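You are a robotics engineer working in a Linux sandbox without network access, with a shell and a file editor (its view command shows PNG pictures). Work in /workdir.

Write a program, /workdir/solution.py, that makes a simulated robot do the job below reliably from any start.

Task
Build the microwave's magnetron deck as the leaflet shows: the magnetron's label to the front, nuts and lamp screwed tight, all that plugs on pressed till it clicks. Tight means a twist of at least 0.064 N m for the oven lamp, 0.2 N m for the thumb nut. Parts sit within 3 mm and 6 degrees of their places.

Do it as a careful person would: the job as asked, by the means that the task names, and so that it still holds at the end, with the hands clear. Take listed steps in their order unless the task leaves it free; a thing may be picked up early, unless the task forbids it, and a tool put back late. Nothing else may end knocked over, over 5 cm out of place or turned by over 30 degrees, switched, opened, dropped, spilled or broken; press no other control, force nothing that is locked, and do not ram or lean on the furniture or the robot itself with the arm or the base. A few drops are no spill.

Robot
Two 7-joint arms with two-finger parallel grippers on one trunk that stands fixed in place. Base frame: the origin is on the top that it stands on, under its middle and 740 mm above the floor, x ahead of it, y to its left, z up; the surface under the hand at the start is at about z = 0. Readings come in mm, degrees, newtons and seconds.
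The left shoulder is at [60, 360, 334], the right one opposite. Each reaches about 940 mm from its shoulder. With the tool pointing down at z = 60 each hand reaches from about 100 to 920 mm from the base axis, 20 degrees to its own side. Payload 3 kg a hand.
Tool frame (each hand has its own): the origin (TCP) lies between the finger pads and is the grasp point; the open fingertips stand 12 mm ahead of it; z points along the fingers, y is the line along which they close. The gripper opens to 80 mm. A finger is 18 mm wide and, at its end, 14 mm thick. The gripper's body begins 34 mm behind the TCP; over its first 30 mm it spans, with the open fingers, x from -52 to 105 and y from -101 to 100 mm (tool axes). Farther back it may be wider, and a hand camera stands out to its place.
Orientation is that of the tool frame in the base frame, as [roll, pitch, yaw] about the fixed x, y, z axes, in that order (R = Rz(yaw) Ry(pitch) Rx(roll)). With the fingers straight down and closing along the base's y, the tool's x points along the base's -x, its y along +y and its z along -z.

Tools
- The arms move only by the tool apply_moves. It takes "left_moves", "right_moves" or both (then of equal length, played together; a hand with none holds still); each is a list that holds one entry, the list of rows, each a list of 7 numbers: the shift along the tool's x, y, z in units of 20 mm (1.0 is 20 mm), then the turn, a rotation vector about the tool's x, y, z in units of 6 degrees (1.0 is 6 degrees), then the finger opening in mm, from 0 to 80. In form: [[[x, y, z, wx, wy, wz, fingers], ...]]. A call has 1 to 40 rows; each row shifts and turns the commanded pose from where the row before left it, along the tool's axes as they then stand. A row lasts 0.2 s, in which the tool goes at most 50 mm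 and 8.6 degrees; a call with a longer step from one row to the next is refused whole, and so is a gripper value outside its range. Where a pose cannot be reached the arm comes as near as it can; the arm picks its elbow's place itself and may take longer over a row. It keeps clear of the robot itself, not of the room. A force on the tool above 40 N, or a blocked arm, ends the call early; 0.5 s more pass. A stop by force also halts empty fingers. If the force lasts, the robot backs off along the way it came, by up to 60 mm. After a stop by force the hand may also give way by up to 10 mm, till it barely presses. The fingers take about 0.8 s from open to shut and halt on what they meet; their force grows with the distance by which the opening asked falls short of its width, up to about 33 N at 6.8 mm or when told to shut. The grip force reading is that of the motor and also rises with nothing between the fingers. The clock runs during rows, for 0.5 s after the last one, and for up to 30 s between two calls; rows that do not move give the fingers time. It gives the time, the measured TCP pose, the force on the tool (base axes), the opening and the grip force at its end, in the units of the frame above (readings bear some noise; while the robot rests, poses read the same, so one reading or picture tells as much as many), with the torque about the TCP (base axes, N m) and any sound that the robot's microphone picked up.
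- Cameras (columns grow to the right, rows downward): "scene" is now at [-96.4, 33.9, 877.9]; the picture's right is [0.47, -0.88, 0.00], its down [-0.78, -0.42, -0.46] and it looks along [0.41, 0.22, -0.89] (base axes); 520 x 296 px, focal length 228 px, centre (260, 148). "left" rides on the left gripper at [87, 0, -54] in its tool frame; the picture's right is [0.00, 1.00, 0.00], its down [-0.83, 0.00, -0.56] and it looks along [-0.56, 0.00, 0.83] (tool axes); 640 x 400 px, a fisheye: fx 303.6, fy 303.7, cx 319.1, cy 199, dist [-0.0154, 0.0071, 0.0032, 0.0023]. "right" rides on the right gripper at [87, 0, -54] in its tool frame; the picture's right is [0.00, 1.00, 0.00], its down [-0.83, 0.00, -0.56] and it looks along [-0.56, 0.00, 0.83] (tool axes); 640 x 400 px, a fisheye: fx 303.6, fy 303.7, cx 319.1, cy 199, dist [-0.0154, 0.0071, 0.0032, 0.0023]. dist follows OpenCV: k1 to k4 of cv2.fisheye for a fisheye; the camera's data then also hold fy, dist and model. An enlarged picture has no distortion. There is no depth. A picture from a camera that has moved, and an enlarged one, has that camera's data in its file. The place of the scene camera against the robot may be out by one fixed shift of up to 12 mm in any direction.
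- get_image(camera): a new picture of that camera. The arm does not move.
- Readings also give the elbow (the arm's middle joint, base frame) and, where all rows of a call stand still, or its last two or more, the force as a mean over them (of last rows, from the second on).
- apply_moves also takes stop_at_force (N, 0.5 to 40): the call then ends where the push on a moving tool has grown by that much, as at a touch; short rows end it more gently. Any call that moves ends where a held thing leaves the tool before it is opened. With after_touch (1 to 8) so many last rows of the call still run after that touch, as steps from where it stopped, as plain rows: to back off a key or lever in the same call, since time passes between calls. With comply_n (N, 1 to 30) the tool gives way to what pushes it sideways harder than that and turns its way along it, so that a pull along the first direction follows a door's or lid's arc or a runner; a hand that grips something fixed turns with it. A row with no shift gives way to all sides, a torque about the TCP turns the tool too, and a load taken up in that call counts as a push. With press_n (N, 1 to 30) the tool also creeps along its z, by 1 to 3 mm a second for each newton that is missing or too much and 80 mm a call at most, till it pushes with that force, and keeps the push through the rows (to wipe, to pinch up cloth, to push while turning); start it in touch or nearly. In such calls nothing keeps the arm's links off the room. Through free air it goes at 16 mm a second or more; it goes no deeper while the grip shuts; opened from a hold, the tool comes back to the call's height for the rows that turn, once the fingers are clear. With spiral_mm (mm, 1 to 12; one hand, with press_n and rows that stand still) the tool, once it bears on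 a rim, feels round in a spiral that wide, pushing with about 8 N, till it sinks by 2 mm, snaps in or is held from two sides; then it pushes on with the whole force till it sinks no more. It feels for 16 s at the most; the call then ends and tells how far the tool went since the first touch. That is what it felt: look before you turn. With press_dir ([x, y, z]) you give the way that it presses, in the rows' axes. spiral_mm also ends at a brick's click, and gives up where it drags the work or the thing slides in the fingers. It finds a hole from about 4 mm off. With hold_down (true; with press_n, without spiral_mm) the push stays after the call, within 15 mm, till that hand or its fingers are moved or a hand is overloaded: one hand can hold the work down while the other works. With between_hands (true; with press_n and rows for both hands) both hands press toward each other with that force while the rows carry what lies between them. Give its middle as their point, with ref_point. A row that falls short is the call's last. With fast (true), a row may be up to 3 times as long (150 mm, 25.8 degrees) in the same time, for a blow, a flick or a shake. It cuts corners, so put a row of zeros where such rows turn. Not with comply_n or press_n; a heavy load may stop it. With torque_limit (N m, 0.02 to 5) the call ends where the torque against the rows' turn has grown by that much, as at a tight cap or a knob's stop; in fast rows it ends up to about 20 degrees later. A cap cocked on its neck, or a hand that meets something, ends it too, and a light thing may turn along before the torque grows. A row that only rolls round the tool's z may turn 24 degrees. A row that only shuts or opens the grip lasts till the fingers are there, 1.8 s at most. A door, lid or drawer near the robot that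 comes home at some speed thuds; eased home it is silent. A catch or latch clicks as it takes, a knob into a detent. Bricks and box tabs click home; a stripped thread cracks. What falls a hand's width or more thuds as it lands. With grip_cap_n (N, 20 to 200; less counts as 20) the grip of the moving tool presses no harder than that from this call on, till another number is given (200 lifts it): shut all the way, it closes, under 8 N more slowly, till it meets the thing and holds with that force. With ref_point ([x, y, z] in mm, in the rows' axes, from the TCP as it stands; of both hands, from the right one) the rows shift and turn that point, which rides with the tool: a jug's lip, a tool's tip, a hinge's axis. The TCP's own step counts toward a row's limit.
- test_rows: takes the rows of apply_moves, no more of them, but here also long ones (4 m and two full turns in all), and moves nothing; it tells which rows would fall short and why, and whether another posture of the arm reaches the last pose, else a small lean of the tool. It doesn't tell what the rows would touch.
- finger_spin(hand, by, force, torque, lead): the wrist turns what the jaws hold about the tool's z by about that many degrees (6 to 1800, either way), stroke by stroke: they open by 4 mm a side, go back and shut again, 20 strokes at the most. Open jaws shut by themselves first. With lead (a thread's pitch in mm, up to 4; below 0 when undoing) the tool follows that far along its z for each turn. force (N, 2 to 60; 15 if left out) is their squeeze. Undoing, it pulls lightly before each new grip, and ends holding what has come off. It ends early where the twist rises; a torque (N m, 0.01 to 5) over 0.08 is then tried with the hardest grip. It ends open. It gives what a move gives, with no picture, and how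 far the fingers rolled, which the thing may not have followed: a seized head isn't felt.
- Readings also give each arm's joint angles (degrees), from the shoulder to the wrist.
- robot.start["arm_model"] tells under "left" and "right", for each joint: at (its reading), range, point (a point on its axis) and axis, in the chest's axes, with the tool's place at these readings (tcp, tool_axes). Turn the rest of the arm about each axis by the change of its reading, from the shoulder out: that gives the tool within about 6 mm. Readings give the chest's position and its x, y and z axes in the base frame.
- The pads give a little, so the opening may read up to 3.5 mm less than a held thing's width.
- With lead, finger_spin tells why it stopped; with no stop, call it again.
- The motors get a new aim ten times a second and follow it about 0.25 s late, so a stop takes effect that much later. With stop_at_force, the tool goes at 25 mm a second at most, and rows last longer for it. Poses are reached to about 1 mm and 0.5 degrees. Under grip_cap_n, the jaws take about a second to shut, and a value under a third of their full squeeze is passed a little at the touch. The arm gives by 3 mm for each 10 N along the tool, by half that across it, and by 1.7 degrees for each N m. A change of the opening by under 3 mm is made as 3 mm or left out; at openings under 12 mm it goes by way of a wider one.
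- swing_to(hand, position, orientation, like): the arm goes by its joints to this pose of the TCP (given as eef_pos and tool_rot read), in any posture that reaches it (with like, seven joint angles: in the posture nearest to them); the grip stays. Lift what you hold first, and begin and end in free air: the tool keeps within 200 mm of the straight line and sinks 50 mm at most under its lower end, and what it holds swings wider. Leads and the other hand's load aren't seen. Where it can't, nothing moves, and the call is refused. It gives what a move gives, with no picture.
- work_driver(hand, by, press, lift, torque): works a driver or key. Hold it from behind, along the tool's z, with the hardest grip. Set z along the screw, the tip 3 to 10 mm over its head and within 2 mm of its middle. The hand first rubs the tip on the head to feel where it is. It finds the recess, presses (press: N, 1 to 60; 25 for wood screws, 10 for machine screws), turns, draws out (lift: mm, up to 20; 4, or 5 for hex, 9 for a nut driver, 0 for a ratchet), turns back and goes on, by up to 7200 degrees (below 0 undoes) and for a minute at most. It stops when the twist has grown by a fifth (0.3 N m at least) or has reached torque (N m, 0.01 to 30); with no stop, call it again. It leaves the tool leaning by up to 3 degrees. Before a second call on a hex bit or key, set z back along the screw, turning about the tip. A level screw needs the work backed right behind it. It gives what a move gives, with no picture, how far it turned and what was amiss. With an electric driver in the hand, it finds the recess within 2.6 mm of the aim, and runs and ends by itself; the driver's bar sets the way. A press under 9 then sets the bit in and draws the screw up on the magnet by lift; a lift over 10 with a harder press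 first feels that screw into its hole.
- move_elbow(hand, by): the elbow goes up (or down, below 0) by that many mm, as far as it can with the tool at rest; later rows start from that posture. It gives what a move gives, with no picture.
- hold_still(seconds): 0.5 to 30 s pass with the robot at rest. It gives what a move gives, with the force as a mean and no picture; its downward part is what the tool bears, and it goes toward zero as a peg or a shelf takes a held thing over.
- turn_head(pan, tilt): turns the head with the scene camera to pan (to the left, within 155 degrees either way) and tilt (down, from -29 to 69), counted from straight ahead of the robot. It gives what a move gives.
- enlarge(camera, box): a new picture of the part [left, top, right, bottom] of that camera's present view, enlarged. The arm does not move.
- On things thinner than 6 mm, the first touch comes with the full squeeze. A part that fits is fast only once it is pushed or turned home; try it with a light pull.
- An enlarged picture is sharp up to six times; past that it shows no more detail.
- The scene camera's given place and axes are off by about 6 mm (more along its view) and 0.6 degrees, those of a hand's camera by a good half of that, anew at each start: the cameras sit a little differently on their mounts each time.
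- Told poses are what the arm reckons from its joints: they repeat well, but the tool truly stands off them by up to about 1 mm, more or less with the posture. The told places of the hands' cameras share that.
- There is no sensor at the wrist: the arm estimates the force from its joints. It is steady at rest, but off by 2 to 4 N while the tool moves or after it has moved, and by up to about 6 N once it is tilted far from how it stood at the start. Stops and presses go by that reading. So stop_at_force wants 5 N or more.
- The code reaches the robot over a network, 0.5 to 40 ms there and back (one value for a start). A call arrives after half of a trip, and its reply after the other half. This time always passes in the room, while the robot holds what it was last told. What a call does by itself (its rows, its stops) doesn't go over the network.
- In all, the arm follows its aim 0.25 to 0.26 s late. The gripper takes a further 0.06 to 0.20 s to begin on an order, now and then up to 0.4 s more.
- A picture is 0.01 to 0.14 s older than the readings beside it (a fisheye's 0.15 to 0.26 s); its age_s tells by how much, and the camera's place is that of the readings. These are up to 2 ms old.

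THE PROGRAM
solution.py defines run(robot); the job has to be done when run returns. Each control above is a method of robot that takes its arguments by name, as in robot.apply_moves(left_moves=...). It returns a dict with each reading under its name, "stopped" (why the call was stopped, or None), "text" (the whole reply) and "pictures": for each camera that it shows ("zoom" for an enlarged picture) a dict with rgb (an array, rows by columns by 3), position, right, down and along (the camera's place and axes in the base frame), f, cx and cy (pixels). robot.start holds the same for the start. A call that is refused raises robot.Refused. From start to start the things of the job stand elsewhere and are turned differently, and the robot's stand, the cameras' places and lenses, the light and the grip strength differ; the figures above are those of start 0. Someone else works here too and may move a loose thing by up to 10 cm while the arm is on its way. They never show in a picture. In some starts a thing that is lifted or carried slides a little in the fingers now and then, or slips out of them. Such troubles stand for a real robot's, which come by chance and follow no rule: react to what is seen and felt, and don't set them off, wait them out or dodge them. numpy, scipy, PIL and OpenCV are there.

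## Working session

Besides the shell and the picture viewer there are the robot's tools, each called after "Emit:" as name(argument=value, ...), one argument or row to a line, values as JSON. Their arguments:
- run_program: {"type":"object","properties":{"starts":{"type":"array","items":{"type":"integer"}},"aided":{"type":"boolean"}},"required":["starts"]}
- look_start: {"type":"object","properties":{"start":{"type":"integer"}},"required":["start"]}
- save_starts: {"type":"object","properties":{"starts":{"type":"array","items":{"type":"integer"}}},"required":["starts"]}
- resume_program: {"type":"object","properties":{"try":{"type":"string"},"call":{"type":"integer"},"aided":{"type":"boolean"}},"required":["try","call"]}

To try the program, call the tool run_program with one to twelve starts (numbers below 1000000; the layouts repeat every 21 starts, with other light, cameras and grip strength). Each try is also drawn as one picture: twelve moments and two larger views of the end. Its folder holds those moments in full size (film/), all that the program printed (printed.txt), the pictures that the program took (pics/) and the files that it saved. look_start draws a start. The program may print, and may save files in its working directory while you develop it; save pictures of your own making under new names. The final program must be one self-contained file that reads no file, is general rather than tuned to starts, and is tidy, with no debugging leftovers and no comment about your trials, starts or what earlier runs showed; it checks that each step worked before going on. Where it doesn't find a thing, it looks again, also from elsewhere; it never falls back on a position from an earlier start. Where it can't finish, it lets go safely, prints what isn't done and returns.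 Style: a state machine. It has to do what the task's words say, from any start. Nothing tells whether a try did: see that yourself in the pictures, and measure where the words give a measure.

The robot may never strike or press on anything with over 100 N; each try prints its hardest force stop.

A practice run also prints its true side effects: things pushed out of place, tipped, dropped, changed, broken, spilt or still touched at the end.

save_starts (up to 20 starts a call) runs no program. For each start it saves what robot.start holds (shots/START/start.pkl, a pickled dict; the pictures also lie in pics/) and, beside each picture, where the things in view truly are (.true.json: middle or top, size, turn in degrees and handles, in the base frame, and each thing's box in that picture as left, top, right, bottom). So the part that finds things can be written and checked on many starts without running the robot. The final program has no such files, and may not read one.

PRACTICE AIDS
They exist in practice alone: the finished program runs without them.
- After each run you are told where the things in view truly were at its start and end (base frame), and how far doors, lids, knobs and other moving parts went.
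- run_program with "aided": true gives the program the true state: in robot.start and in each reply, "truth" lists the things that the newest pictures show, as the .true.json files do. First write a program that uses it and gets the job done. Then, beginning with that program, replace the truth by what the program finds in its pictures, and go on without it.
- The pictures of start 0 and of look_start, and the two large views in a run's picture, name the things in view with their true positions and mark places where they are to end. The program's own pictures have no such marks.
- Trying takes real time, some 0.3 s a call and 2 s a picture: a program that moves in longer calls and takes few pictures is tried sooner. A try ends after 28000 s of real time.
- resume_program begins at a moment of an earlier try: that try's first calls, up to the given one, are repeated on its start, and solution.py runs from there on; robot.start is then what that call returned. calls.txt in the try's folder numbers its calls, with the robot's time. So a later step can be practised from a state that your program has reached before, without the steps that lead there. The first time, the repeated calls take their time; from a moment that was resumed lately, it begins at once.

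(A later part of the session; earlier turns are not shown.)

```bash
cd /workdir/dev; cat src/b_shapes.py
```

```text
# ---------------------------------------------------------------------------
# The things of the job
# ---------------------------------------------------------------------------

BOTH = (-1, 1)
ROUND = 24


@dataclass(eq=False)
class Kind:
    """What is known of one kind of thing, in its own frame (z up as it is fitted).

    key: the colour by which it is spotted.  key_area: the smallest patch of that colour worth a look, in square mm.
    fold: how many equal turns about `axis` leave it the same.  flips: it may also go in upside down.
    downs: the directions that may point at the table when it lies loose.
    grips: (middle between the pads, closing axis, width, cost) of each way to hold it.
    flat: it stands level on the table, and other things may lie on it.
    """
    name: str
    shape: Shape
    key: str = None
    key_area: float = 0.0
    fold: int = 1
    flips: bool = False
    downs: tuple = (-Z,)
    grips: tuple = ()
    axis: np.ndarray = field(default_factory=lambda: Z)
    flat: bool = False

    def __post_init__(self):
        turns = [turn(self.axis, 360 * k / self.fold) for k in range(self.fold)]
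        if self.flips:
            turns += [spin @ frame(self.shape.centre) @ turn(Y, 180) @ frame(-self.shape.centre) for spin in turns]
        self.turns = np.array(turns)
        self.slack = (8, (10, 10, 12)) if self.grips else ((20, 20, 0.1), (0.05, 0.05, 6))

    def resting(self, down):
        """Its pose on a level surface through the origin, with its middle over the origin."""
        pose = align(down, -Z)
        middle = move(pose, self.shape.centre)
        return shift(-middle[0], -middle[1], -self.shape.lowest(pose)) @ pose

    def stands(self, down):
        """Whether it can be set down with this side below and will stay so."""
        corners = move(self.resting(down), self.shape.corners)
        feet = corners[corners[:, 2] < 1.5, :2]
        if self.fold == ROUND and abs(unit(down) @ self.axis) < 0.5:
            return np.ptp(feet, axis=0).max() > 11
        return min(-feet.min(0).max(), feet.max(0).min()) > 0.09 * corners[:, 2].max()

    def period(self, down):
        """The turn about the vertical after which it rests the same."""
        return 360 / sum(angle(spin[:3, :3] @ down, down) < 1 for spin in self.turns)

    def nearest(self, pose, to):
        """Of the poses in which it looks the same as in `pose`, the one turned least from `to`."""
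        alike = pose @ self.turns
        pose = alike[np.argmax((alike[:, :3, :3] * to[:3, :3]).sum((1, 2)))]
        if self.fold == ROUND:
            pose = pose @ turn(self.axis, rotvec(inv(pose) @ to) @ self.axis)
        return pose

    def misfit(self, a, b):
        """How far its middle, and by how many degrees it, differs between two poses."""
        centre = frame(self.shape.centre)
        return gap(self.nearest(a, b) @ centre, b @ centre)

    def same(self, a, b, mm, degrees):
        distance, turned = self.misfit(a, b)
        return distance < mm and turned < degrees


def deck_solids():
    solids = [box(429.5, 199.5, (9, 12), 'metal', 0.8), box(420, 190, (0, 9), weight=0),
              box(79.4, 181, (12, 36), 'metal', 0.8, at=(-110, 0)),
              cylinder(12.5, (36, 39.2), 'metal', at=(-110, 0)), hole(10, 39.2, 1, 'dark', at=(-110, 0)),
              cylinder(16, (12, 16), 'white', at=(-190, -50)), cylinder(12.9, (16, 32.1), 'white', at=(-190, -50)),
              hole(8.25, 32.1, 1, 'dark', at=(-190, -50)), patch(69.8, 21.7, 12, 1, 'brass', at=(-18.2, -83.2)),
              box(57.7, 39.6, (12, 33.8), 'black', 0.3, at=(165, 60)), patch(52.2, 34, 33.8, at=(165, 60)),
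              box(35.9, 35.9, (12, 23.9), 'black', 0.3, at=(165, -5)),
              box(49.7, 25.7, (12, 15.9), 'black', 0.3, at=(165, -66))]
    for side in BOTH:
        solids += [cylinder(8.1, (36, 40.5), 'metal', at=(-110, 75 * side)),
                   cylinder(3, (40.5, 58.6), 'metal', at=(-110, 75 * side)),
                   cylinder(3, (12, 27), 'metal', at=(-18, 45 * side)),
                   cylinder(3, (12, 44), 'metal', at=(65, 68 * side)),
                   patch(4, 9.2, 23.9, at=(165 + 7 * side, -5))]
        solids += [box(5.8, y, (15.9, 25.3), 'brass', at=(165 + 14.5 * side, -66)) for y in ((-8.3, -5.6), (5.6, 8.3))]
    return solids


def magnetron_solids():
    solids = [box(47.7, 179.6, (0, 3), 'metal'), box(85.6, 73.6, (3, 55), 'metal'),
              box(49.7, 58, (55, 85.2), 'metal', 1.5, at=(-16, 0)), patch(41.9, 49.9, 85.3, 1, 'black', at=(-16, 0)),
              lathe([(4, 55), (4, 60), (3.2, 61)], 'brass', at=(30, 0)), cylinder(8, (-20, 0), weight=0)]
    for side in BOTH:
        solids += [hole(4, 3, at=(0, 75 * side)),
                   hole(1, 85.4, 1, 'orange', at=(-16 + 10 * side, 0), scale=(6.8, 19))]
    return solids


def motor_solids():
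    solids = [box(31.7, 163.6, (0, 3.8), 'metal', 0.3), box(53.6, (-29.9, 12), (3.8, 33.5), 'iron'),
              cylinder(8.55, (33.5, 39.8), 'metal'), lathe([(3, 39.8), (3, 52.8), (2, 53.8)], 'metal'),
              box(37.8, (12, 29.3), (4.7, 32.4), 'orange', 4, weight=0.5)]
    for side in BOTH:
        solids += [hole(4, 3.8, at=(0, 68 * side)), box(8, (12, 29.9), (4, 33.8), 'white', 0.8, at=(23 * side, 0))]
    return solids


def duct_solids():
    solids = [box(43.7, 67.7, (83.3, 85.9), 'teal', 0.3), box(32, 15.9, (85.9, 100), 'teal', 1.8)]
    for side in BOTH:
        solids += [box(43.7, 2.6, (0, 83.3), 'teal', 0.3, at=(0, 32.55 * side)),
                   cylinder(8.55, (0, 7.9), 'teal', at=(0, 45 * side)), hole(3.5, 7.9, at=(0, 45 * side))]
    return solids


def capacitor_solids():
    can = joined(cylinder(13.4, (0, 78.6), 'mirror', at=(11.5, 0), stretch=(0, 2.4)),
                 cylinder(7.5, (0, 78.6), at=(-17.3, 0), stretch=(0, 8.3)))
    return [can, box(27.8, 11.9, (79, 88.6), 'black', 1.2), box(40, 24, (78.5, 78.7), 'white', weight=0),
            *[box(24.3, 0.8, (33.6, 63.9), 'white', at=(0, 15.5 * side)) for side in BOTH]]


DECK = Kind('deck', Shape(deck_solids(), 3), 'brass', 600, flat=True)
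GROMMET = Kind('grommet', Shape([cylinder(9.48, (0, 12), 'black'), hole(3.5, 12, weight=0.5),
                                 hole(3.5, 0, -1, weight=0.5)], 1),
               'black', 90, ROUND, True, (-Z, X), [((0, 0, 6), Y, 19, 0)])
GASKET = Kind('gasket', Shape([cylinder(20.85, (0, 4), 'brass'), hole(13.8, 4), hole(13.8, 0, -1)]),
              'brass', 150, ROUND, True, (-Z,), [((0, 0, 2.7), Y, 41.5, 0)])
MAGNETRON = Kind('magnetron', Shape(magnetron_solids(), 3, [(shift(z=33), np.array([43, 37, 53])),
                                                            (shift(z=2), np.array([24, 90, 2]))]),
                 'orange', 100, 1, False,
                 (-Z, (0, 0.25, -1), (0, -0.25, -1), X, -X), [((-16, 0, 71), X, 50, 0), ((-4, 0, 45), Y, 74, 2), ((-8, 0, 71), Y, 58, 1)])
MOTOR = Kind('motor', Shape(motor_solids(), 2.5), 'orange', 100, 1, False, (-Z, X, -X), [((0, -2, 22), X, 54, 0)])
NUT = Kind('nut', Shape([lathe([(12.85, 5), (12.85, 14), (12.5, 15)], 'brass'), cylinder(8.6, (0, 5), 'brass'),
                         hole(3.3, 15), hole(3.3, 0, -1)], 1),
           'brass', 120, ROUND, False, (-Z, Z, X), [((0, 0, 10), Y, 25.5, 0)])
LID = Kind('lid', Shape([box(55.8, 63.8, (0, 10.9), 'black', 0.6), box(16.2, 39.7, (10.9, 22.9), 'black', 1.8),
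                         patch(50, 58, 0, -1)], 2),
           'black', 900, 2, False, (-Z, Z), [((0, 0, 17.5), X, 16, 0), ((0, 0, 17.5), Y, 40, 0.5), ((0, 0, 6), X, 56, 2)])
CUTOUT = Kind('cutout', Shape([cylinder(9.5, (0, 7.1), 'metal'), cylinder(9.5, (7.1, 22), 'orange'),
                               cylinder(2.8, (22, 25), 'black'), hole(5.3, 0, -1)], 1),
              'orange', 60, ROUND, False, (X, -Z), [((0, 0, 14), Y, 19, 0)])
DUCT = Kind('duct', Shape(duct_solids(), 2.5), 'teal', 700, 2, False, (-Z, X),
            [((0, 0, 93), Y, 16, 0), ((0, 0, 93), X, 32, 0.5), ((0, 0, 72), Y, 68, 3)])
WHEEL = Kind('wheel', Shape([cylinder(28, (0, 2), 'white'), cylinder(28, (26, 28), 'white'), hole(22.4, 28),
                             cylinder(27, (2, 26), 'white', weight=0.3)], 2),
             'white', 300, ROUND, False, (-Z, Z, X), [((0, 0, 20), Y, 55, 0)])
CAPACITOR = Kind('capacitor', Shape(capacitor_solids(), 2), 'black', 90, 1, False, (-Z, Y, -Y, -X, X),
                 [((0, 0, z), axis, width, cost + abs(z - 66) / 12)
                  for z in (66, 42) for axis, width, cost in ((Y, 31.5, 0), (X, 49.7, 1.5))])
RELAY = Kind('relay', Shape([box(29.8, 27.6, (0, 31.9), 'brass', 1.2),
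                             *[box(1.2, 5.8, (-8, 0), 'brass', weight=2, at=(7 * side, 0)) for side in BOTH]]),
             'brass', 300, 2, False, (Y, X, Z), [((0, 0, 19), X, 30, 0), ((0, 0, 19), Y, 28, 0)])
FUSE = Kind('fuse', Shape([cylinder(5, z, colour, pose=turn(Y, 90)) for z, colour in
                           (((-18.65, -10.5), 'metal'), ((-10.5, 10.5), 'white'), ((10.5, 18.65), 'metal'))], 1),
            'white', 80, ROUND, True, (-Z,), [((0, 0, 0), Y, 10, 0)], X)
BOOT = Kind('boot', Shape([box(35.9, 20, (0, 9), 'red', 0.3), box(35.8, 19.8, (7, 18.7), 'red', 2),
                           patch(30, 14, 0, -1)]),
            'red', 150, 2, False, (-Z, Y, Z, X), [((0, 0, 11), Y, 20, 0), ((0, 0, 11), X, 36, 0.5)])
LAMP = Kind('lamp', Shape([lathe([(4, 0), (6.6, 3.3), (6.6, 18)], 'brass'),
                           lathe([(6.9, 18), (12.4, 26), (12.4, 43.5), (11, 47), (4, 54)], 'white')]),
            'white', 150, ROUND, False, (X, (1, 0, -0.24), -Z), [((0, 0, 37), Y, 25, 0)])

TRAYS = (
    Kind('lamp tray', Shape([box(269, 69.2, (0, 8), 'blue', 1), cylinder(11.8, (8, 22), 'blue', at=(-100, 0)),
                             cylinder(11.8, (8, 21.5), 'blue', at=(100, 0))], 3), 'blue', 1500, flat=True),
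    Kind('fuse tray', Shape([box(280.5, 69.2, (0, 8), 'blue', 1),
                             *[box(4, 28, (8, 18), 'blue', 0.5, at=(-110 + 12 * side, 0)) for side in BOTH],
                             *[box(6, 17.6, (8, 20.8), 'blue', 0.5, at=(-45 + 14.6 * side, 0)) for side in BOTH]], 3),
         'blue', 1500, flat=True),
    Kind('nut tray', Shape([box(180, 100, (0, 8), 'blue', 1),
                            *[cylinder(2, (8, 13.5), 'blue', at=(x, 28 * side), weight=0)
                              for x in (-60, 0, 60) for side in BOTH]], 3), 'blue', 1500, 2, flat=True),
    Kind('magnetron stand', Shape([box(76, 116, (0, 8), 'blue', 1), box(70, 84, (8, 32.5), 'blue', weight=0)], 3),
         'blue', 200, 2, flat=True))
LONG_TRAYS, NUT_TRAY, STAND = TRAYS[:2], TRAYS[2], TRAYS[3]
LEAFLET = Kind('leaflet', Shape(
    [Solid([(x, y, z) for x in (-210, 210) for y, z in ((0, 0), (0, 4), (150, 264), (152, 262))], 'white'),
     box(416, (6, 200), (0, 4), weight=0)], 6,
    [(turn(X, -30) @ shift(0, 90, 150), np.array([212, 94, 156]))]), 'white', 20000)
WALL = Kind('wall', Shape([box(3000, (0, 200), (0, 1500))], 200))
MAST = Kind('mast', Shape(
    [cylinder(47, (0, 55)), cylinder(34, (55, 90)), box((-115, 77), 56, (84, 105)),
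     Solid([(x - 0.17 * z, y, z) for x in (-8, 32) for y in (-18, 18) for z in (105, 800)]),
     *[lathe([(76, 0), (76, 20), (58, 140)], at=(25, 360 * side), stretch=(42, 8)) for side in BOTH]], 6,
    [(shift(0, 0, 42), np.array([47, 47, 42])), (shift(-19, 0, 95), np.array([96, 28, 11])),
     (turn(Y, -9.6) @ shift(12, 0, 460), np.array([22, 20, 355])), (shift(-130, 0, 880), np.array([110, 100, 90]))]))
UNKNOWN = Kind('what is not yet seen', Shape([box((100, 900), 2400, (0, 130))], 200))


@dataclass(eq=False)
class Thing:
    kind: Kind
    pose: np.ndarray

    @property
    def middle(self):
        return move(self.pose, self.kind.shape.centre)
```

```bash
cd /workdir/dev; cat src/c_fit.py; sed -n 1,110p src/a_geom.py; cat lg.sh ck.py; cat ../solution.py
```

```text
# ---------------------------------------------------------------------------
# Pictures, and fitting shapes to their edges
# ---------------------------------------------------------------------------

def in_sight(eye, points, things, balls=np.zeros((0, 4))):
    """Which of the points can be seen from the eye past the things and balls."""
    rays, lengths = unit(points - eye), np.linalg.norm(points - eye, axis=1)[:, None]

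    def near(centres, radii):
        offsets = centres - eye
        along = rays @ offsets.T
        nearest = np.clip(along, 0, lengths)
        return (offsets ** 2).sum(1) + nearest * (nearest - 2 * along) < radii ** 2

    seen = ~near(balls[:, :3], balls[:, 3]).any(1)
    if things:
        close = near(np.array([t.middle for t in things]), np.array([t.kind.shape.radius for t in things]))
        for thing, test in zip(things, close.T):
            test = test & seen
            if test.any():
                back = inv(thing.pose)
                seen[test] = ~thing.kind.shape.hides(move(back, eye), move(back, points[test]), slack=-0.3)
    return seen


@lru_cache(maxsize=24)
def smoothed(view, level):
    image = view.rgb.astype(np.float32)
    if level:
        image = cv2.resize(image, None, fx=0.5 ** level, fy=0.5 ** level, interpolation=cv2.INTER_AREA)
    return cv2.GaussianBlur(image, (0, 0), 0.7 if level else 0.9)


class View:
    """An enlarged (pinhole) picture. `pose` is the camera's; `cover` and `balls` are what of the robot blocks it."""

    def __init__(self, picture, hand):
        self.hand = hand
        axes = np.column_stack([picture['right'], picture['down'], picture['along']])
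        self.told = frame(picture['position'], Rotation.from_matrix(axes).as_matrix())
        self.rgb = np.ascontiguousarray(picture['rgb'])
        self.f = float(picture['f'])
        self.middle = np.array([picture['cx'], picture['cy']], float) - 0.5
        self.size = np.array(self.rgb.shape[1::-1])
        self.cover, self.balls = [], np.zeros((0, 4))
        self.slop = 0.6

    @property
    def pose(self):
        return self.told @ self.hand.correction

    def pixels(self, points):
        """Points in the camera's frame to pixels."""
        return points[..., :2] / np.maximum(points[..., 2:], 1.0) * self.f + self.middle

    def project(self, points):
        return self.pixels(move(inv(self.pose), points))

    def inside(self, pixels, border=2):
        return ((pixels > border) & (pixels < self.size - 1 - border)).all(-1)

    def cast(self, pixels, height):
        """Where the rays of these pixels meet the level plane at `height`."""
        flat = (np.asarray(pixels, float) - self.middle) / self.f
        rays = np.concatenate([flat, np.ones(flat.shape[:-1] + (1,))], -1) @ self.pose[:3, :3].T
        return self.pose[:3, 3] + rays * ((height - self.pose[2, 3]) / np.minimum(rays[..., 2], -1e-3))[..., None]

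    def clear(self, points, others=(), own=None):
        """Which points in the base frame lie in the picture with nothing in front of them but `own`."""
        seen = self.inside(self.project(points))
        if seen.any():
            things = [thing for thing in (*self.cover, *others) if thing is not own]
            seen[seen] = in_sight(self.pose[:3, 3], points[seen], things, self.balls)
        return seen

    def edge_offsets(self, pixels, normals, reach):
        """Up to three colour edges along each normal: their offsets in pixels, and their strengths."""
        level = int(np.clip(np.ceil(np.log2(reach / 9)), 0, 3))
        zoom = 2 ** level
        steps = np.arange(-np.ceil(reach / zoom) - 2, np.ceil(reach / zoom) + 3)
        line = (pixels[:, None] + 0.5) / zoom - 0.5 + steps[:, None] * normals[:, None]
        along = normals[:, None, ::-1] * [1.5, -1.5]
        profile = sum(cv2.remap(smoothed(self, level), (line + k * along).astype(np.float32), None, cv2.INTER_LINEAR,
                                borderMode=cv2.BORDER_REPLICATE) for k in (-1, 0, 1)) / 3
        slope = np.linalg.norm(profile[:, 2:] - profile[:, :-2], axis=2) / 2
        before, here, after = slope[:, :-2], slope[:, 1:-1], slope[:, 2:]
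        strength = np.where((here >= before) & (here > after) & (here > 2.0), here, 0)
        place = steps[2:-2] + (before - after) / np.minimum(2 * (before - 2 * here + after), -1e-6)
        best = np.argsort(-strength, axis=1)[:, :3]
        strength = np.take_along_axis(strength, best, 1)
        return np.where(strength > 0, np.take_along_axis(place, best, 1) * zoom, 0), strength


class Play:
    """An unknown small motion: none, give or take so many mm along and degrees about each axis."""

    def __init__(self, mm, degrees):
        self.spread = np.r_[np.broadcast_to(mm, 3), np.broadcast_to(degrees, 3)].astype(float)
        self.pose = np.eye(4)

    def offset(self):
        return np.r_[self.pose[:3, 3], np.degrees(cv2.Rodrigues(self.pose[:3, :3])[0][:, 0])]

    def change(self, step):
        self.pose = frame(self.pose[:3, 3] + step[:3], turn(step[3:])[:3, :3] @ self.pose[:3, :3])


def product(path):
    return reduce(np.matmul, [getattr(link, 'pose', link) for link in path])


class Sighting:
    """One shape in one picture. `path` is the poses and plays that lead from the camera to the shape."""

    def __init__(self, view, shape, path, others=(), own=None):
        self.view, self.shape, self.path, self.others, self.own = view, shape, path, others, own

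    def search(self, reach):
        """Samples the shape's visible edges, and finds the picture's edges within `reach` mm of them."""
        view, relative = self.view, product(self.path)
        points, tangents, weights = self.shape.contour(inv(relative)[:3, 3])
        local = move(relative, points)
        seen = view.clear(move(view.pose, local), self.others, self.own)
        self.share = weights[seen].sum() / max(weights.sum(), 1e-9)
        self.points, self.weights = points[seen], weights[seen]
        self.pixels = view.pixels(local[seen])
        ahead = view.pixels(move(relative, self.points + 0.1 * tangents[seen]))
        self.normals = unit(ahead - self.pixels)[:, ::-1] * [1, -1]
        self.reach = max(2.5, reach * view.f / max(move(relative, self.shape.centre)[2], 50))
        self.offsets = self.strength = np.zeros((0, 3))
        if seen.any():
            self.offsets, self.strength = view.edge_offsets(self.pixels, self.normals, self.reach)

    def equations(self):
        """Misses in pixels, their weights, and how they change with each play."""
        relative, levers = np.eye(4), {}
        for link in self.path:
            if isinstance(link, Play):
                levers[link] = relative @ frame(link.pose[:3, 3])
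            relative = relative @ getattr(link, 'pose', link)
        points = move(relative, self.points)
        misses = self.offsets - ((self.view.pixels(points) - self.pixels) * self.normals).sum(1)[:, None]
        merit = np.sqrt(self.strength) / (1 + (misses / (0.35 * self.reach)) ** 2)
        rows, best = np.arange(len(points)), merit.argmax(1)
        misses, strength = misses[rows, best], self.strength[rows, best]
        self.agree = np.maximum(0, 1 - (misses / self.reach) ** 2) ** 2 / (1 + (misses / (0.3 * self.reach)) ** 2)
        self.agree *= strength / (strength + 4)
        pull = np.column_stack([self.normals, -(self.normals * points[:, :2]).sum(1) / points[:, 2]])
        pull *= self.view.f / points[:, 2:]
        changes = {play: np.hstack([pull @ lever[:3, :3], np.radians(np.cross(points - lever[:3, 3], pull)) @ lever[:3, :3]])
                   for play, lever in levers.items()}
        return misses, self.agree * self.weights, changes


def adjust(sightings, reaches):
    """Sets the plays so that the shapes lie on the pictures' edges; returns the share of their edges that do."""
    plays = list({link: None for sighting in sightings for link in sighting.path if isinstance(link, Play)})
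    columns = {play: np.arange(6) + 6 * index for index, play in enumerate(plays)}
    stiffness = np.concatenate([play.spread for play in plays]) ** -2
    for reach in reaches:
        for sighting in sightings:
            sighting.search(reach)
        for _ in range(4):
            matrix, vector = np.diag(stiffness), -stiffness * np.concatenate([play.offset() for play in plays])
            for sighting in sightings:
                misses, weights, changes = sighting.equations()
                used = np.concatenate([columns[play] for play in changes])
                change = np.hstack(list(changes.values()))
                weights = weights / (0.5 * sighting.reach) ** 2
                matrix[np.ix_(used, used)] += change.T @ (change * weights[:, None])
                vector[used] += change.T @ (misses * weights)
            for play, step in zip(plays, np.linalg.solve(matrix, vector).reshape(-1, 6)):
                play.change(step)
    return agreement(sightings)


def agreement(sightings):
    return float(sum(s.agree @ s.weights for s in sightings) / max(sum(s.weights.sum() for s in sightings), 1e-9))


def loosened(thing, mm, degrees):
    """The path to a thing that may be off by so much along and about the base's axes."""
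    return [frame(thing.middle), Play(mm, degrees), frame(-thing.middle) @ thing.pose]


def camera_path(view):
    return [Play(view.slop, min(view.slop / 8, 0.1)), inv(view.pose)]


def refine(thing, views, others, reaches, mm=(6, 6, 3), degrees=(8, 8, 15)):
    """The thing laid on its edges in the views, and its sightings."""
    path = loosened(thing, mm, degrees)
    sightings = [Sighting(view, thing.kind.shape, camera_path(view) + path, others, thing) for view in views]
    adjust(sightings, reaches)
    return Thing(thing.kind, product(path)), sightings


def calibrate(views, deck, others, reaches):
    """Finds how the cameras truly sit on their hands, from the deck and the fingers; returns the deck."""
    mounts = {view.hand: Play(4, 0.5) for view in views}
    path = loosened(deck, (8, 8, 0.2), (0.05, 0.05, 3))
    sightings = []
    for view in views:
        mount, fingers = mounts[view.hand], view.cover[0]
        sightings += [Sighting(view, deck.kind.shape, [mount, Play(0.25, 0.03), inv(view.pose)] + path, others),
                      Sighting(view, fingers.kind.shape, [mount, inv(view.pose) @ fingers.pose], own=fingers)]
    agreed = adjust(sightings, reaches)
    for hand, mount in mounts.items():
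        hand.correction = hand.correction @ inv(mount.pose)
    return Thing(deck.kind, product(path)), agreed


import contextlib
import heapq
import itertools
from dataclasses import dataclass, field
from functools import cache, cached_property, lru_cache, reduce

import cv2
import numpy as np
from scipy.sparse.csgraph import dijkstra
from scipy.spatial import ConvexHull
from scipy.spatial.transform import Rotation

# ---------------------------------------------------------------------------
# Rigid motions (4 x 4 matrices; mm and degrees)
# ---------------------------------------------------------------------------

X, Y, Z = np.eye(3)


def unit(v):
    v = np.asarray(v, float)
    return v / np.maximum(np.linalg.norm(v, axis=-1, keepdims=True), 1e-12)


def frame(position=(0, 0, 0), axes=None):
    pose = np.eye(4)
    pose[:3, 3] = position
    if axes is not None:
        pose[:3, :3] = axes
    return pose


def shift(x=0.0, y=0.0, z=0.0):
    return frame((x, y, z))


def turn(axis, degrees=1.0):
    return frame(axes=cv2.Rodrigues(np.radians(np.asarray(axis, float) * degrees))[0])


def inv(pose):
    return frame(-pose[:3, 3] @ pose[:3, :3], pose[:3, :3].T)


def move(pose, points):
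    return np.asarray(points, float) @ pose[:3, :3].T + pose[:3, 3]


def rotvec(pose):
    return Rotation.from_matrix(pose[:3, :3]).as_rotvec(degrees=True)


def angle(a, b):
    return float(np.degrees(np.arccos(np.clip(np.dot(unit(a), unit(b)), -1, 1))))


def gap(a, b):
    """Distance and angle between two poses."""
    cosine = (np.sum(a[:3, :3] * b[:3, :3]) - 1) / 2
    return float(np.linalg.norm(a[:3, 3] - b[:3, 3])), float(np.degrees(np.arccos(np.clip(cosine, -1, 1))))


def blend(a, b, share):
    return frame(a[:3, 3] + (b[:3, 3] - a[:3, 3]) * share, a[:3, :3]) @ turn(rotvec(inv(a) @ b), share)


def align(a, b):
    """The smallest turn that takes direction a to direction b."""
    axis = np.cross(a, b)
    if np.linalg.norm(axis) < 1e-9:
        axis = np.cross(a, X if abs(unit(a)[0]) < 0.9 else Y)
    return turn(unit(axis), angle(a, b))


# ---------------------------------------------------------------------------
# Shapes: every thing is a set of convex solids
# ---------------------------------------------------------------------------

class Solid:
    """The hull of `points`, grown by `rounding`. `weight` says how far its edges count in a picture."""

    def __init__(self, points, colour=None, rounding=0.0, weight=1.0, coarse=None):
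        self.points = np.asarray(points, float)
        self.colour, self.rounding, self.weight = colour, rounding, weight
        self.corners = self.points if coarse is None else coarse
        planes = ConvexHull(self.corners).equations
        self.planes = planes[np.unique(planes.round(4), axis=0, return_index=True)[1]] - [0, 0, 0, rounding]
        self.centre = (self.points.min(0) + self.points.max(0)) / 2
        self.radius = np.linalg.norm(self.points - self.centre, axis=1).max() + 2 * rounding

    def distance(self, points):
        return (points @ self.planes[:, :3].T + self.planes[:, 3]).max(-1)

    def blocks(self, eye, points, slack):
        """Which sight lines from `eye` to `points` cut more than `slack` into this solid."""
        normals = self.planes[:, :3]
        start = normals @ eye + self.planes[:, 3] + slack
        rate = (points - eye) @ normals.T
        cut = -start / np.where(np.abs(rate) < 1e-9, 1e-9, rate)
        entry = np.where(rate <= -1e-9, cut, 0).max(1)
        return entry < np.minimum(np.where(rate > -1e-9, cut, 1).min(1), 1)


def span(size):
    return (-size / 2, size / 2) if np.isscalar(size) else size


def box(x, y, z, colour=None, rounding=0.0, weight=1.0, at=(0, 0)):
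    """Each side is a centred length or a (from, to) pair."""
    sides = [(span(s)[0] + rounding, span(s)[1] - rounding) for s in (x, y, z)]
#!/bin/bash
# lg.sh RUN [from-pattern] [width]: compact log
for d in /workdir/runs/$1; do echo "== $d"; sed -n "/${2:-study}/,\$p" $d/log.txt | sed 's/ *\[v[0-9]*\]//g; s/ real .*//' | grep -v "^plan\|^pick\|^carry\|^press\|^insert\|^check\|^Traceback\|^    [a-z~ ]*[ =(]" | tr -s ' ' | cut -c1-${3:-170}; done
"""ck.py RUN [state]: call numbers for checkpoints"""
import sys,glob,os
run=min(glob.glob('/workdir/runs/'+sys.argv[1]+'*'),key=len); calls=[l.split() for l in open(run+'/calls.txt') if l[0].isdigit()]
heads={}
for l in open(run+'/log.txt'):
    if ' t=' in l and not l.startswith('end'): heads[l.split(' t=')[1].split()[0]]=' '.join(l.split(']')[-1].split()[1:3])
print(os.path.basename(run),end=': ')
for f in sorted(glob.glob(run+'/ck/*.pkl')):
    n,*s,t=os.path.basename(f)[:-4].split('_'); s='_'.join(s)
    if s in (sys.argv[2:] or ['choose']): print(s,heads.get(t,''),'->',max([int(c[0]) for c in calls if abs(float(c[1])-float(t))<0.06],default=None),end='; ')
print()
import sys,os; sys.path.insert(0,'/workdir/dev')
import harness,exp2
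from lib import *
ORD={13:[2,3,5],5:[17],8:[0,1,4,7],12:[17]}
def run(robot):
    k=int(os.getcwd().split('start')[-1])
    if k not in ORD: return exp2.drag(harness.drive(robot, stop=lambda j,s: s=='study'),k)
    Job.tighten=exp2.tighten
    harness.drive(robot, patch=lambda j: setattr(j,'steps',[j.steps[i] for i in ORD[k]]))
```

```bash
cd /workdir/runs; for k in 8 13 12; do echo == $k; sed 's/ *\[v[0-9]*\]//g; s/array//g' 023_start$k/log.txt | grep -E "^ ?(n 2 reach 7 bite [34]|5 t|12 t)|stroke" | tail -16 | tr -s ' ' | cut -c1-130; done; grep -h -i "torque" 023_start13/texts.txt | head -2 | cut -c1-420
```

```text
== 8
n 2 reach 7 bite 3 rows 3 dwell 0 None [-2. -1. 0.] [-0.1 -0.2 -0.5] ([241.0, -105.0, 39.0], 144.0, 0)
n 2 reach 7 bite 3 rows 2 dwell 0 None [-0. -1. 0.] [-0.4 0.1 0.5] ([241.0, -105.0, 38.0], -156.0, 0)
n 2 reach 7 bite 3 rows 3 dwell 0 None [-1. 0. -0.] [ 0. -0.3 0.8] ([240.0, -104.0, 34.0], 178.0, 0)
n 2 reach 7 bite 4 rows 3 dwell 0 None [-1. 1. 0.] [ 0. 0.1 -0.3] ([240.0, -104.0, 34.0], 176.0, 0)
5 t 0.00 -0.07 ang 4.6 False None([240.0, -104.0, 34.0], 176.0, 0)
5 t -0.10 -0.05 ang 4.9 False None([240.0, -104.0, 34.0], 176.0, 0)
5 t -0.10 0.11 ang 4.9 False None([240.0, -104.0, 34.0], 176.0, 0)
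5 t 0.00 0.28 ang 4.7 False None([239.0, -104.0, 34.0], 176.0, 0)
5 t 0.02 -0.01 ang 5.1 False None([239.0, -104.0, 34.0], 176.0, 0)
5 t 0.02 0.21 ang 5.1 False None([239.0, -104.0, 34.0], 176.0, 0)
5 t -0.04 0.12 ang 5.1 False None([239.0, -104.0, 34.0], 176.0, 0)
5 t -0.12 0.08 ang 4.9 False None([239.0, -104.0, 34.0], 176.0, 0)
12 t -0.06 0.09 ang 11.7 False None([239.0, -104.0, 34.0], 174.0, 0)
12 t -0.14 0.12 ang 12.0 False None([239.0, -104.0, 34.0], 174.0, 0)
12 t -0.04 -0.03 ang 11.9 False None([239.0, -104.0, 34.0], 173.0, 0)
12 t 0.02 0.01 ang 12.1 False None([239.0, -104.0, 34.0], 173.0, 0)
== 13
n 2 reach 7 bite 3 rows 3 dwell 0 None [ 2. -1. 1.] [0.4 0.5 0. ] ([243.0, 168.0, 55.0], -30.0, 0)
n 2 reach 7 bite 3 rows 2 dwell 0 None [ 0. -1. -1.] [-0. -0.4 0.3] ([243.0, 168.0, 54.0], 27.0, 0)
n 2 reach 7 bite 3 rows 3 dwell 0 None [ 3. -2. -1.] [ 0.6 0.1 -0.3] ([243.0, 168.0, 50.0], 45.0, 0)
n 2 reach 7 bite 4 rows 3 dwell 0 None [ 2. -1. -0.] [-0.3 -0.3 0.6] ([243.0, 168.0, 50.0], 42.0, 0)
5 t 0.16 0.28 ang 4.6 False None([243.0, 167.0, 50.0], 37.0, 0)
5 t 0.06 0.05 ang 2.5 True None([243.0, 167.0, 50.0], 35.0, 0)
5 t 0.08 0.36 ang 4.1 False None([243.0, 167.0, 50.0], 31.0, 0)
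5 t -0.07 -0.08 ang 2.4 True None([243.0, 167.0, 50.0], 31.0, 0)
5 t 0.14 -0.06 ang 3.0 True None([243.0, 167.0, 50.0], 30.0, 0)
5 t 0.27 0.17 ang 4.1 False None([243.0, 167.0, 50.0], 29.0, 0)
5 t 0.12 -0.29 ang 2.8 True None([243.0, 167.0, 50.0], 30.0, 0)
5 t 0.06 -0.08 ang 3.6 True None([243.0, 167.0, 50.0], 30.0, 0)
12 t 0.08 -0.15 ang 7.2 True None([243.0, 167.0, 50.0], 29.0, 0)
12 t -0.01 -0.07 ang 7.4 True None([243.0, 167.0, 50.0], 29.0, 0)
12 t 0.19 -0.11 ang 8.7 True None([243.0, 167.0, 50.0], 28.0, 0)
12 t 0.04 -0.16 ang 10.6 True None([243.0, 167.0, 50.0], 27.0, 0)
== 12
n 2 reach 7 bite 3 rows 3 dwell 0 None [ 0. 1. -2.] [-0. -0.1 0.1] ([263.0, 340.0, 47.0], 57.0, 0)
n 2 reach 7 bite 3 rows 2 dwell 0 None [ 2. 0. -0.] [-1.4 -0.1 0.3] ([263.0, 340.0, 44.0], -25.0, 0)
n 2 reach 7 bite 3 rows 3 dwell 0 None [-0. 1. -1.] [-0.7 0.1 -0.4] ([263.0, 340.0, 43.0], -65.0, 0)
n 2 reach 7 bite 4 rows 3 dwell 0 None [ 0. 0. -0.] [-0.5 0.2 1.1] ([263.0, 340.0, 43.0], -69.0, 0)
5 t -0.04 0.09 ang 4.7 False None([263.0, 340.0, 43.0], -74.0, 0)
5 t 0.08 -0.11 ang 2.4 True None([263.0, 340.0, 43.0], -73.0, 0)
5 t 0.05 -0.08 ang 2.0 True None([263.0, 340.0, 43.0], -74.0, 0)
5 t -0.01 -0.06 ang 2.8 True None([263.0, 340.0, 43.0], -74.0, 0)
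5 t 0.07 -0.02 ang 2.2 True None([263.0, 340.0, 43.0], -73.0, 0)
5 t -0.17 -0.13 ang 1.1 True None([263.0, 340.0, 43.0], -74.0, 0)
5 t 0.02 -0.09 ang 2.1 True None([263.0, 340.0, 43.0], -73.0, 0)
5 t -0.08 -0.01 ang 2.6 True None([263.0, 340.0, 43.0], -73.0, 0)
12 t 0.05 -0.03 ang 3.9 True None([263.0, 340.0, 43.0], -72.0, 0)
12 t -0.20 0.05 ang 3.8 True None([263.0, 340.0, 43.0], -72.0, 0)
12 t -0.02 -0.07 ang 4.4 True None([263.0, 340.0, 43.0], -73.0, 0)
12 t -0.13 -0.23 ang 3.2 True None([263.0, 340.0, 43.0], -72.0, 0)
488.20 apply_moves {'torque_limit': 0.3} | 
493.40 apply_moves {'torque_limit': 0.3} | stopped in row 2 (right hand): the torque grew by the amount asked; the commanded pose is now the measured one
```

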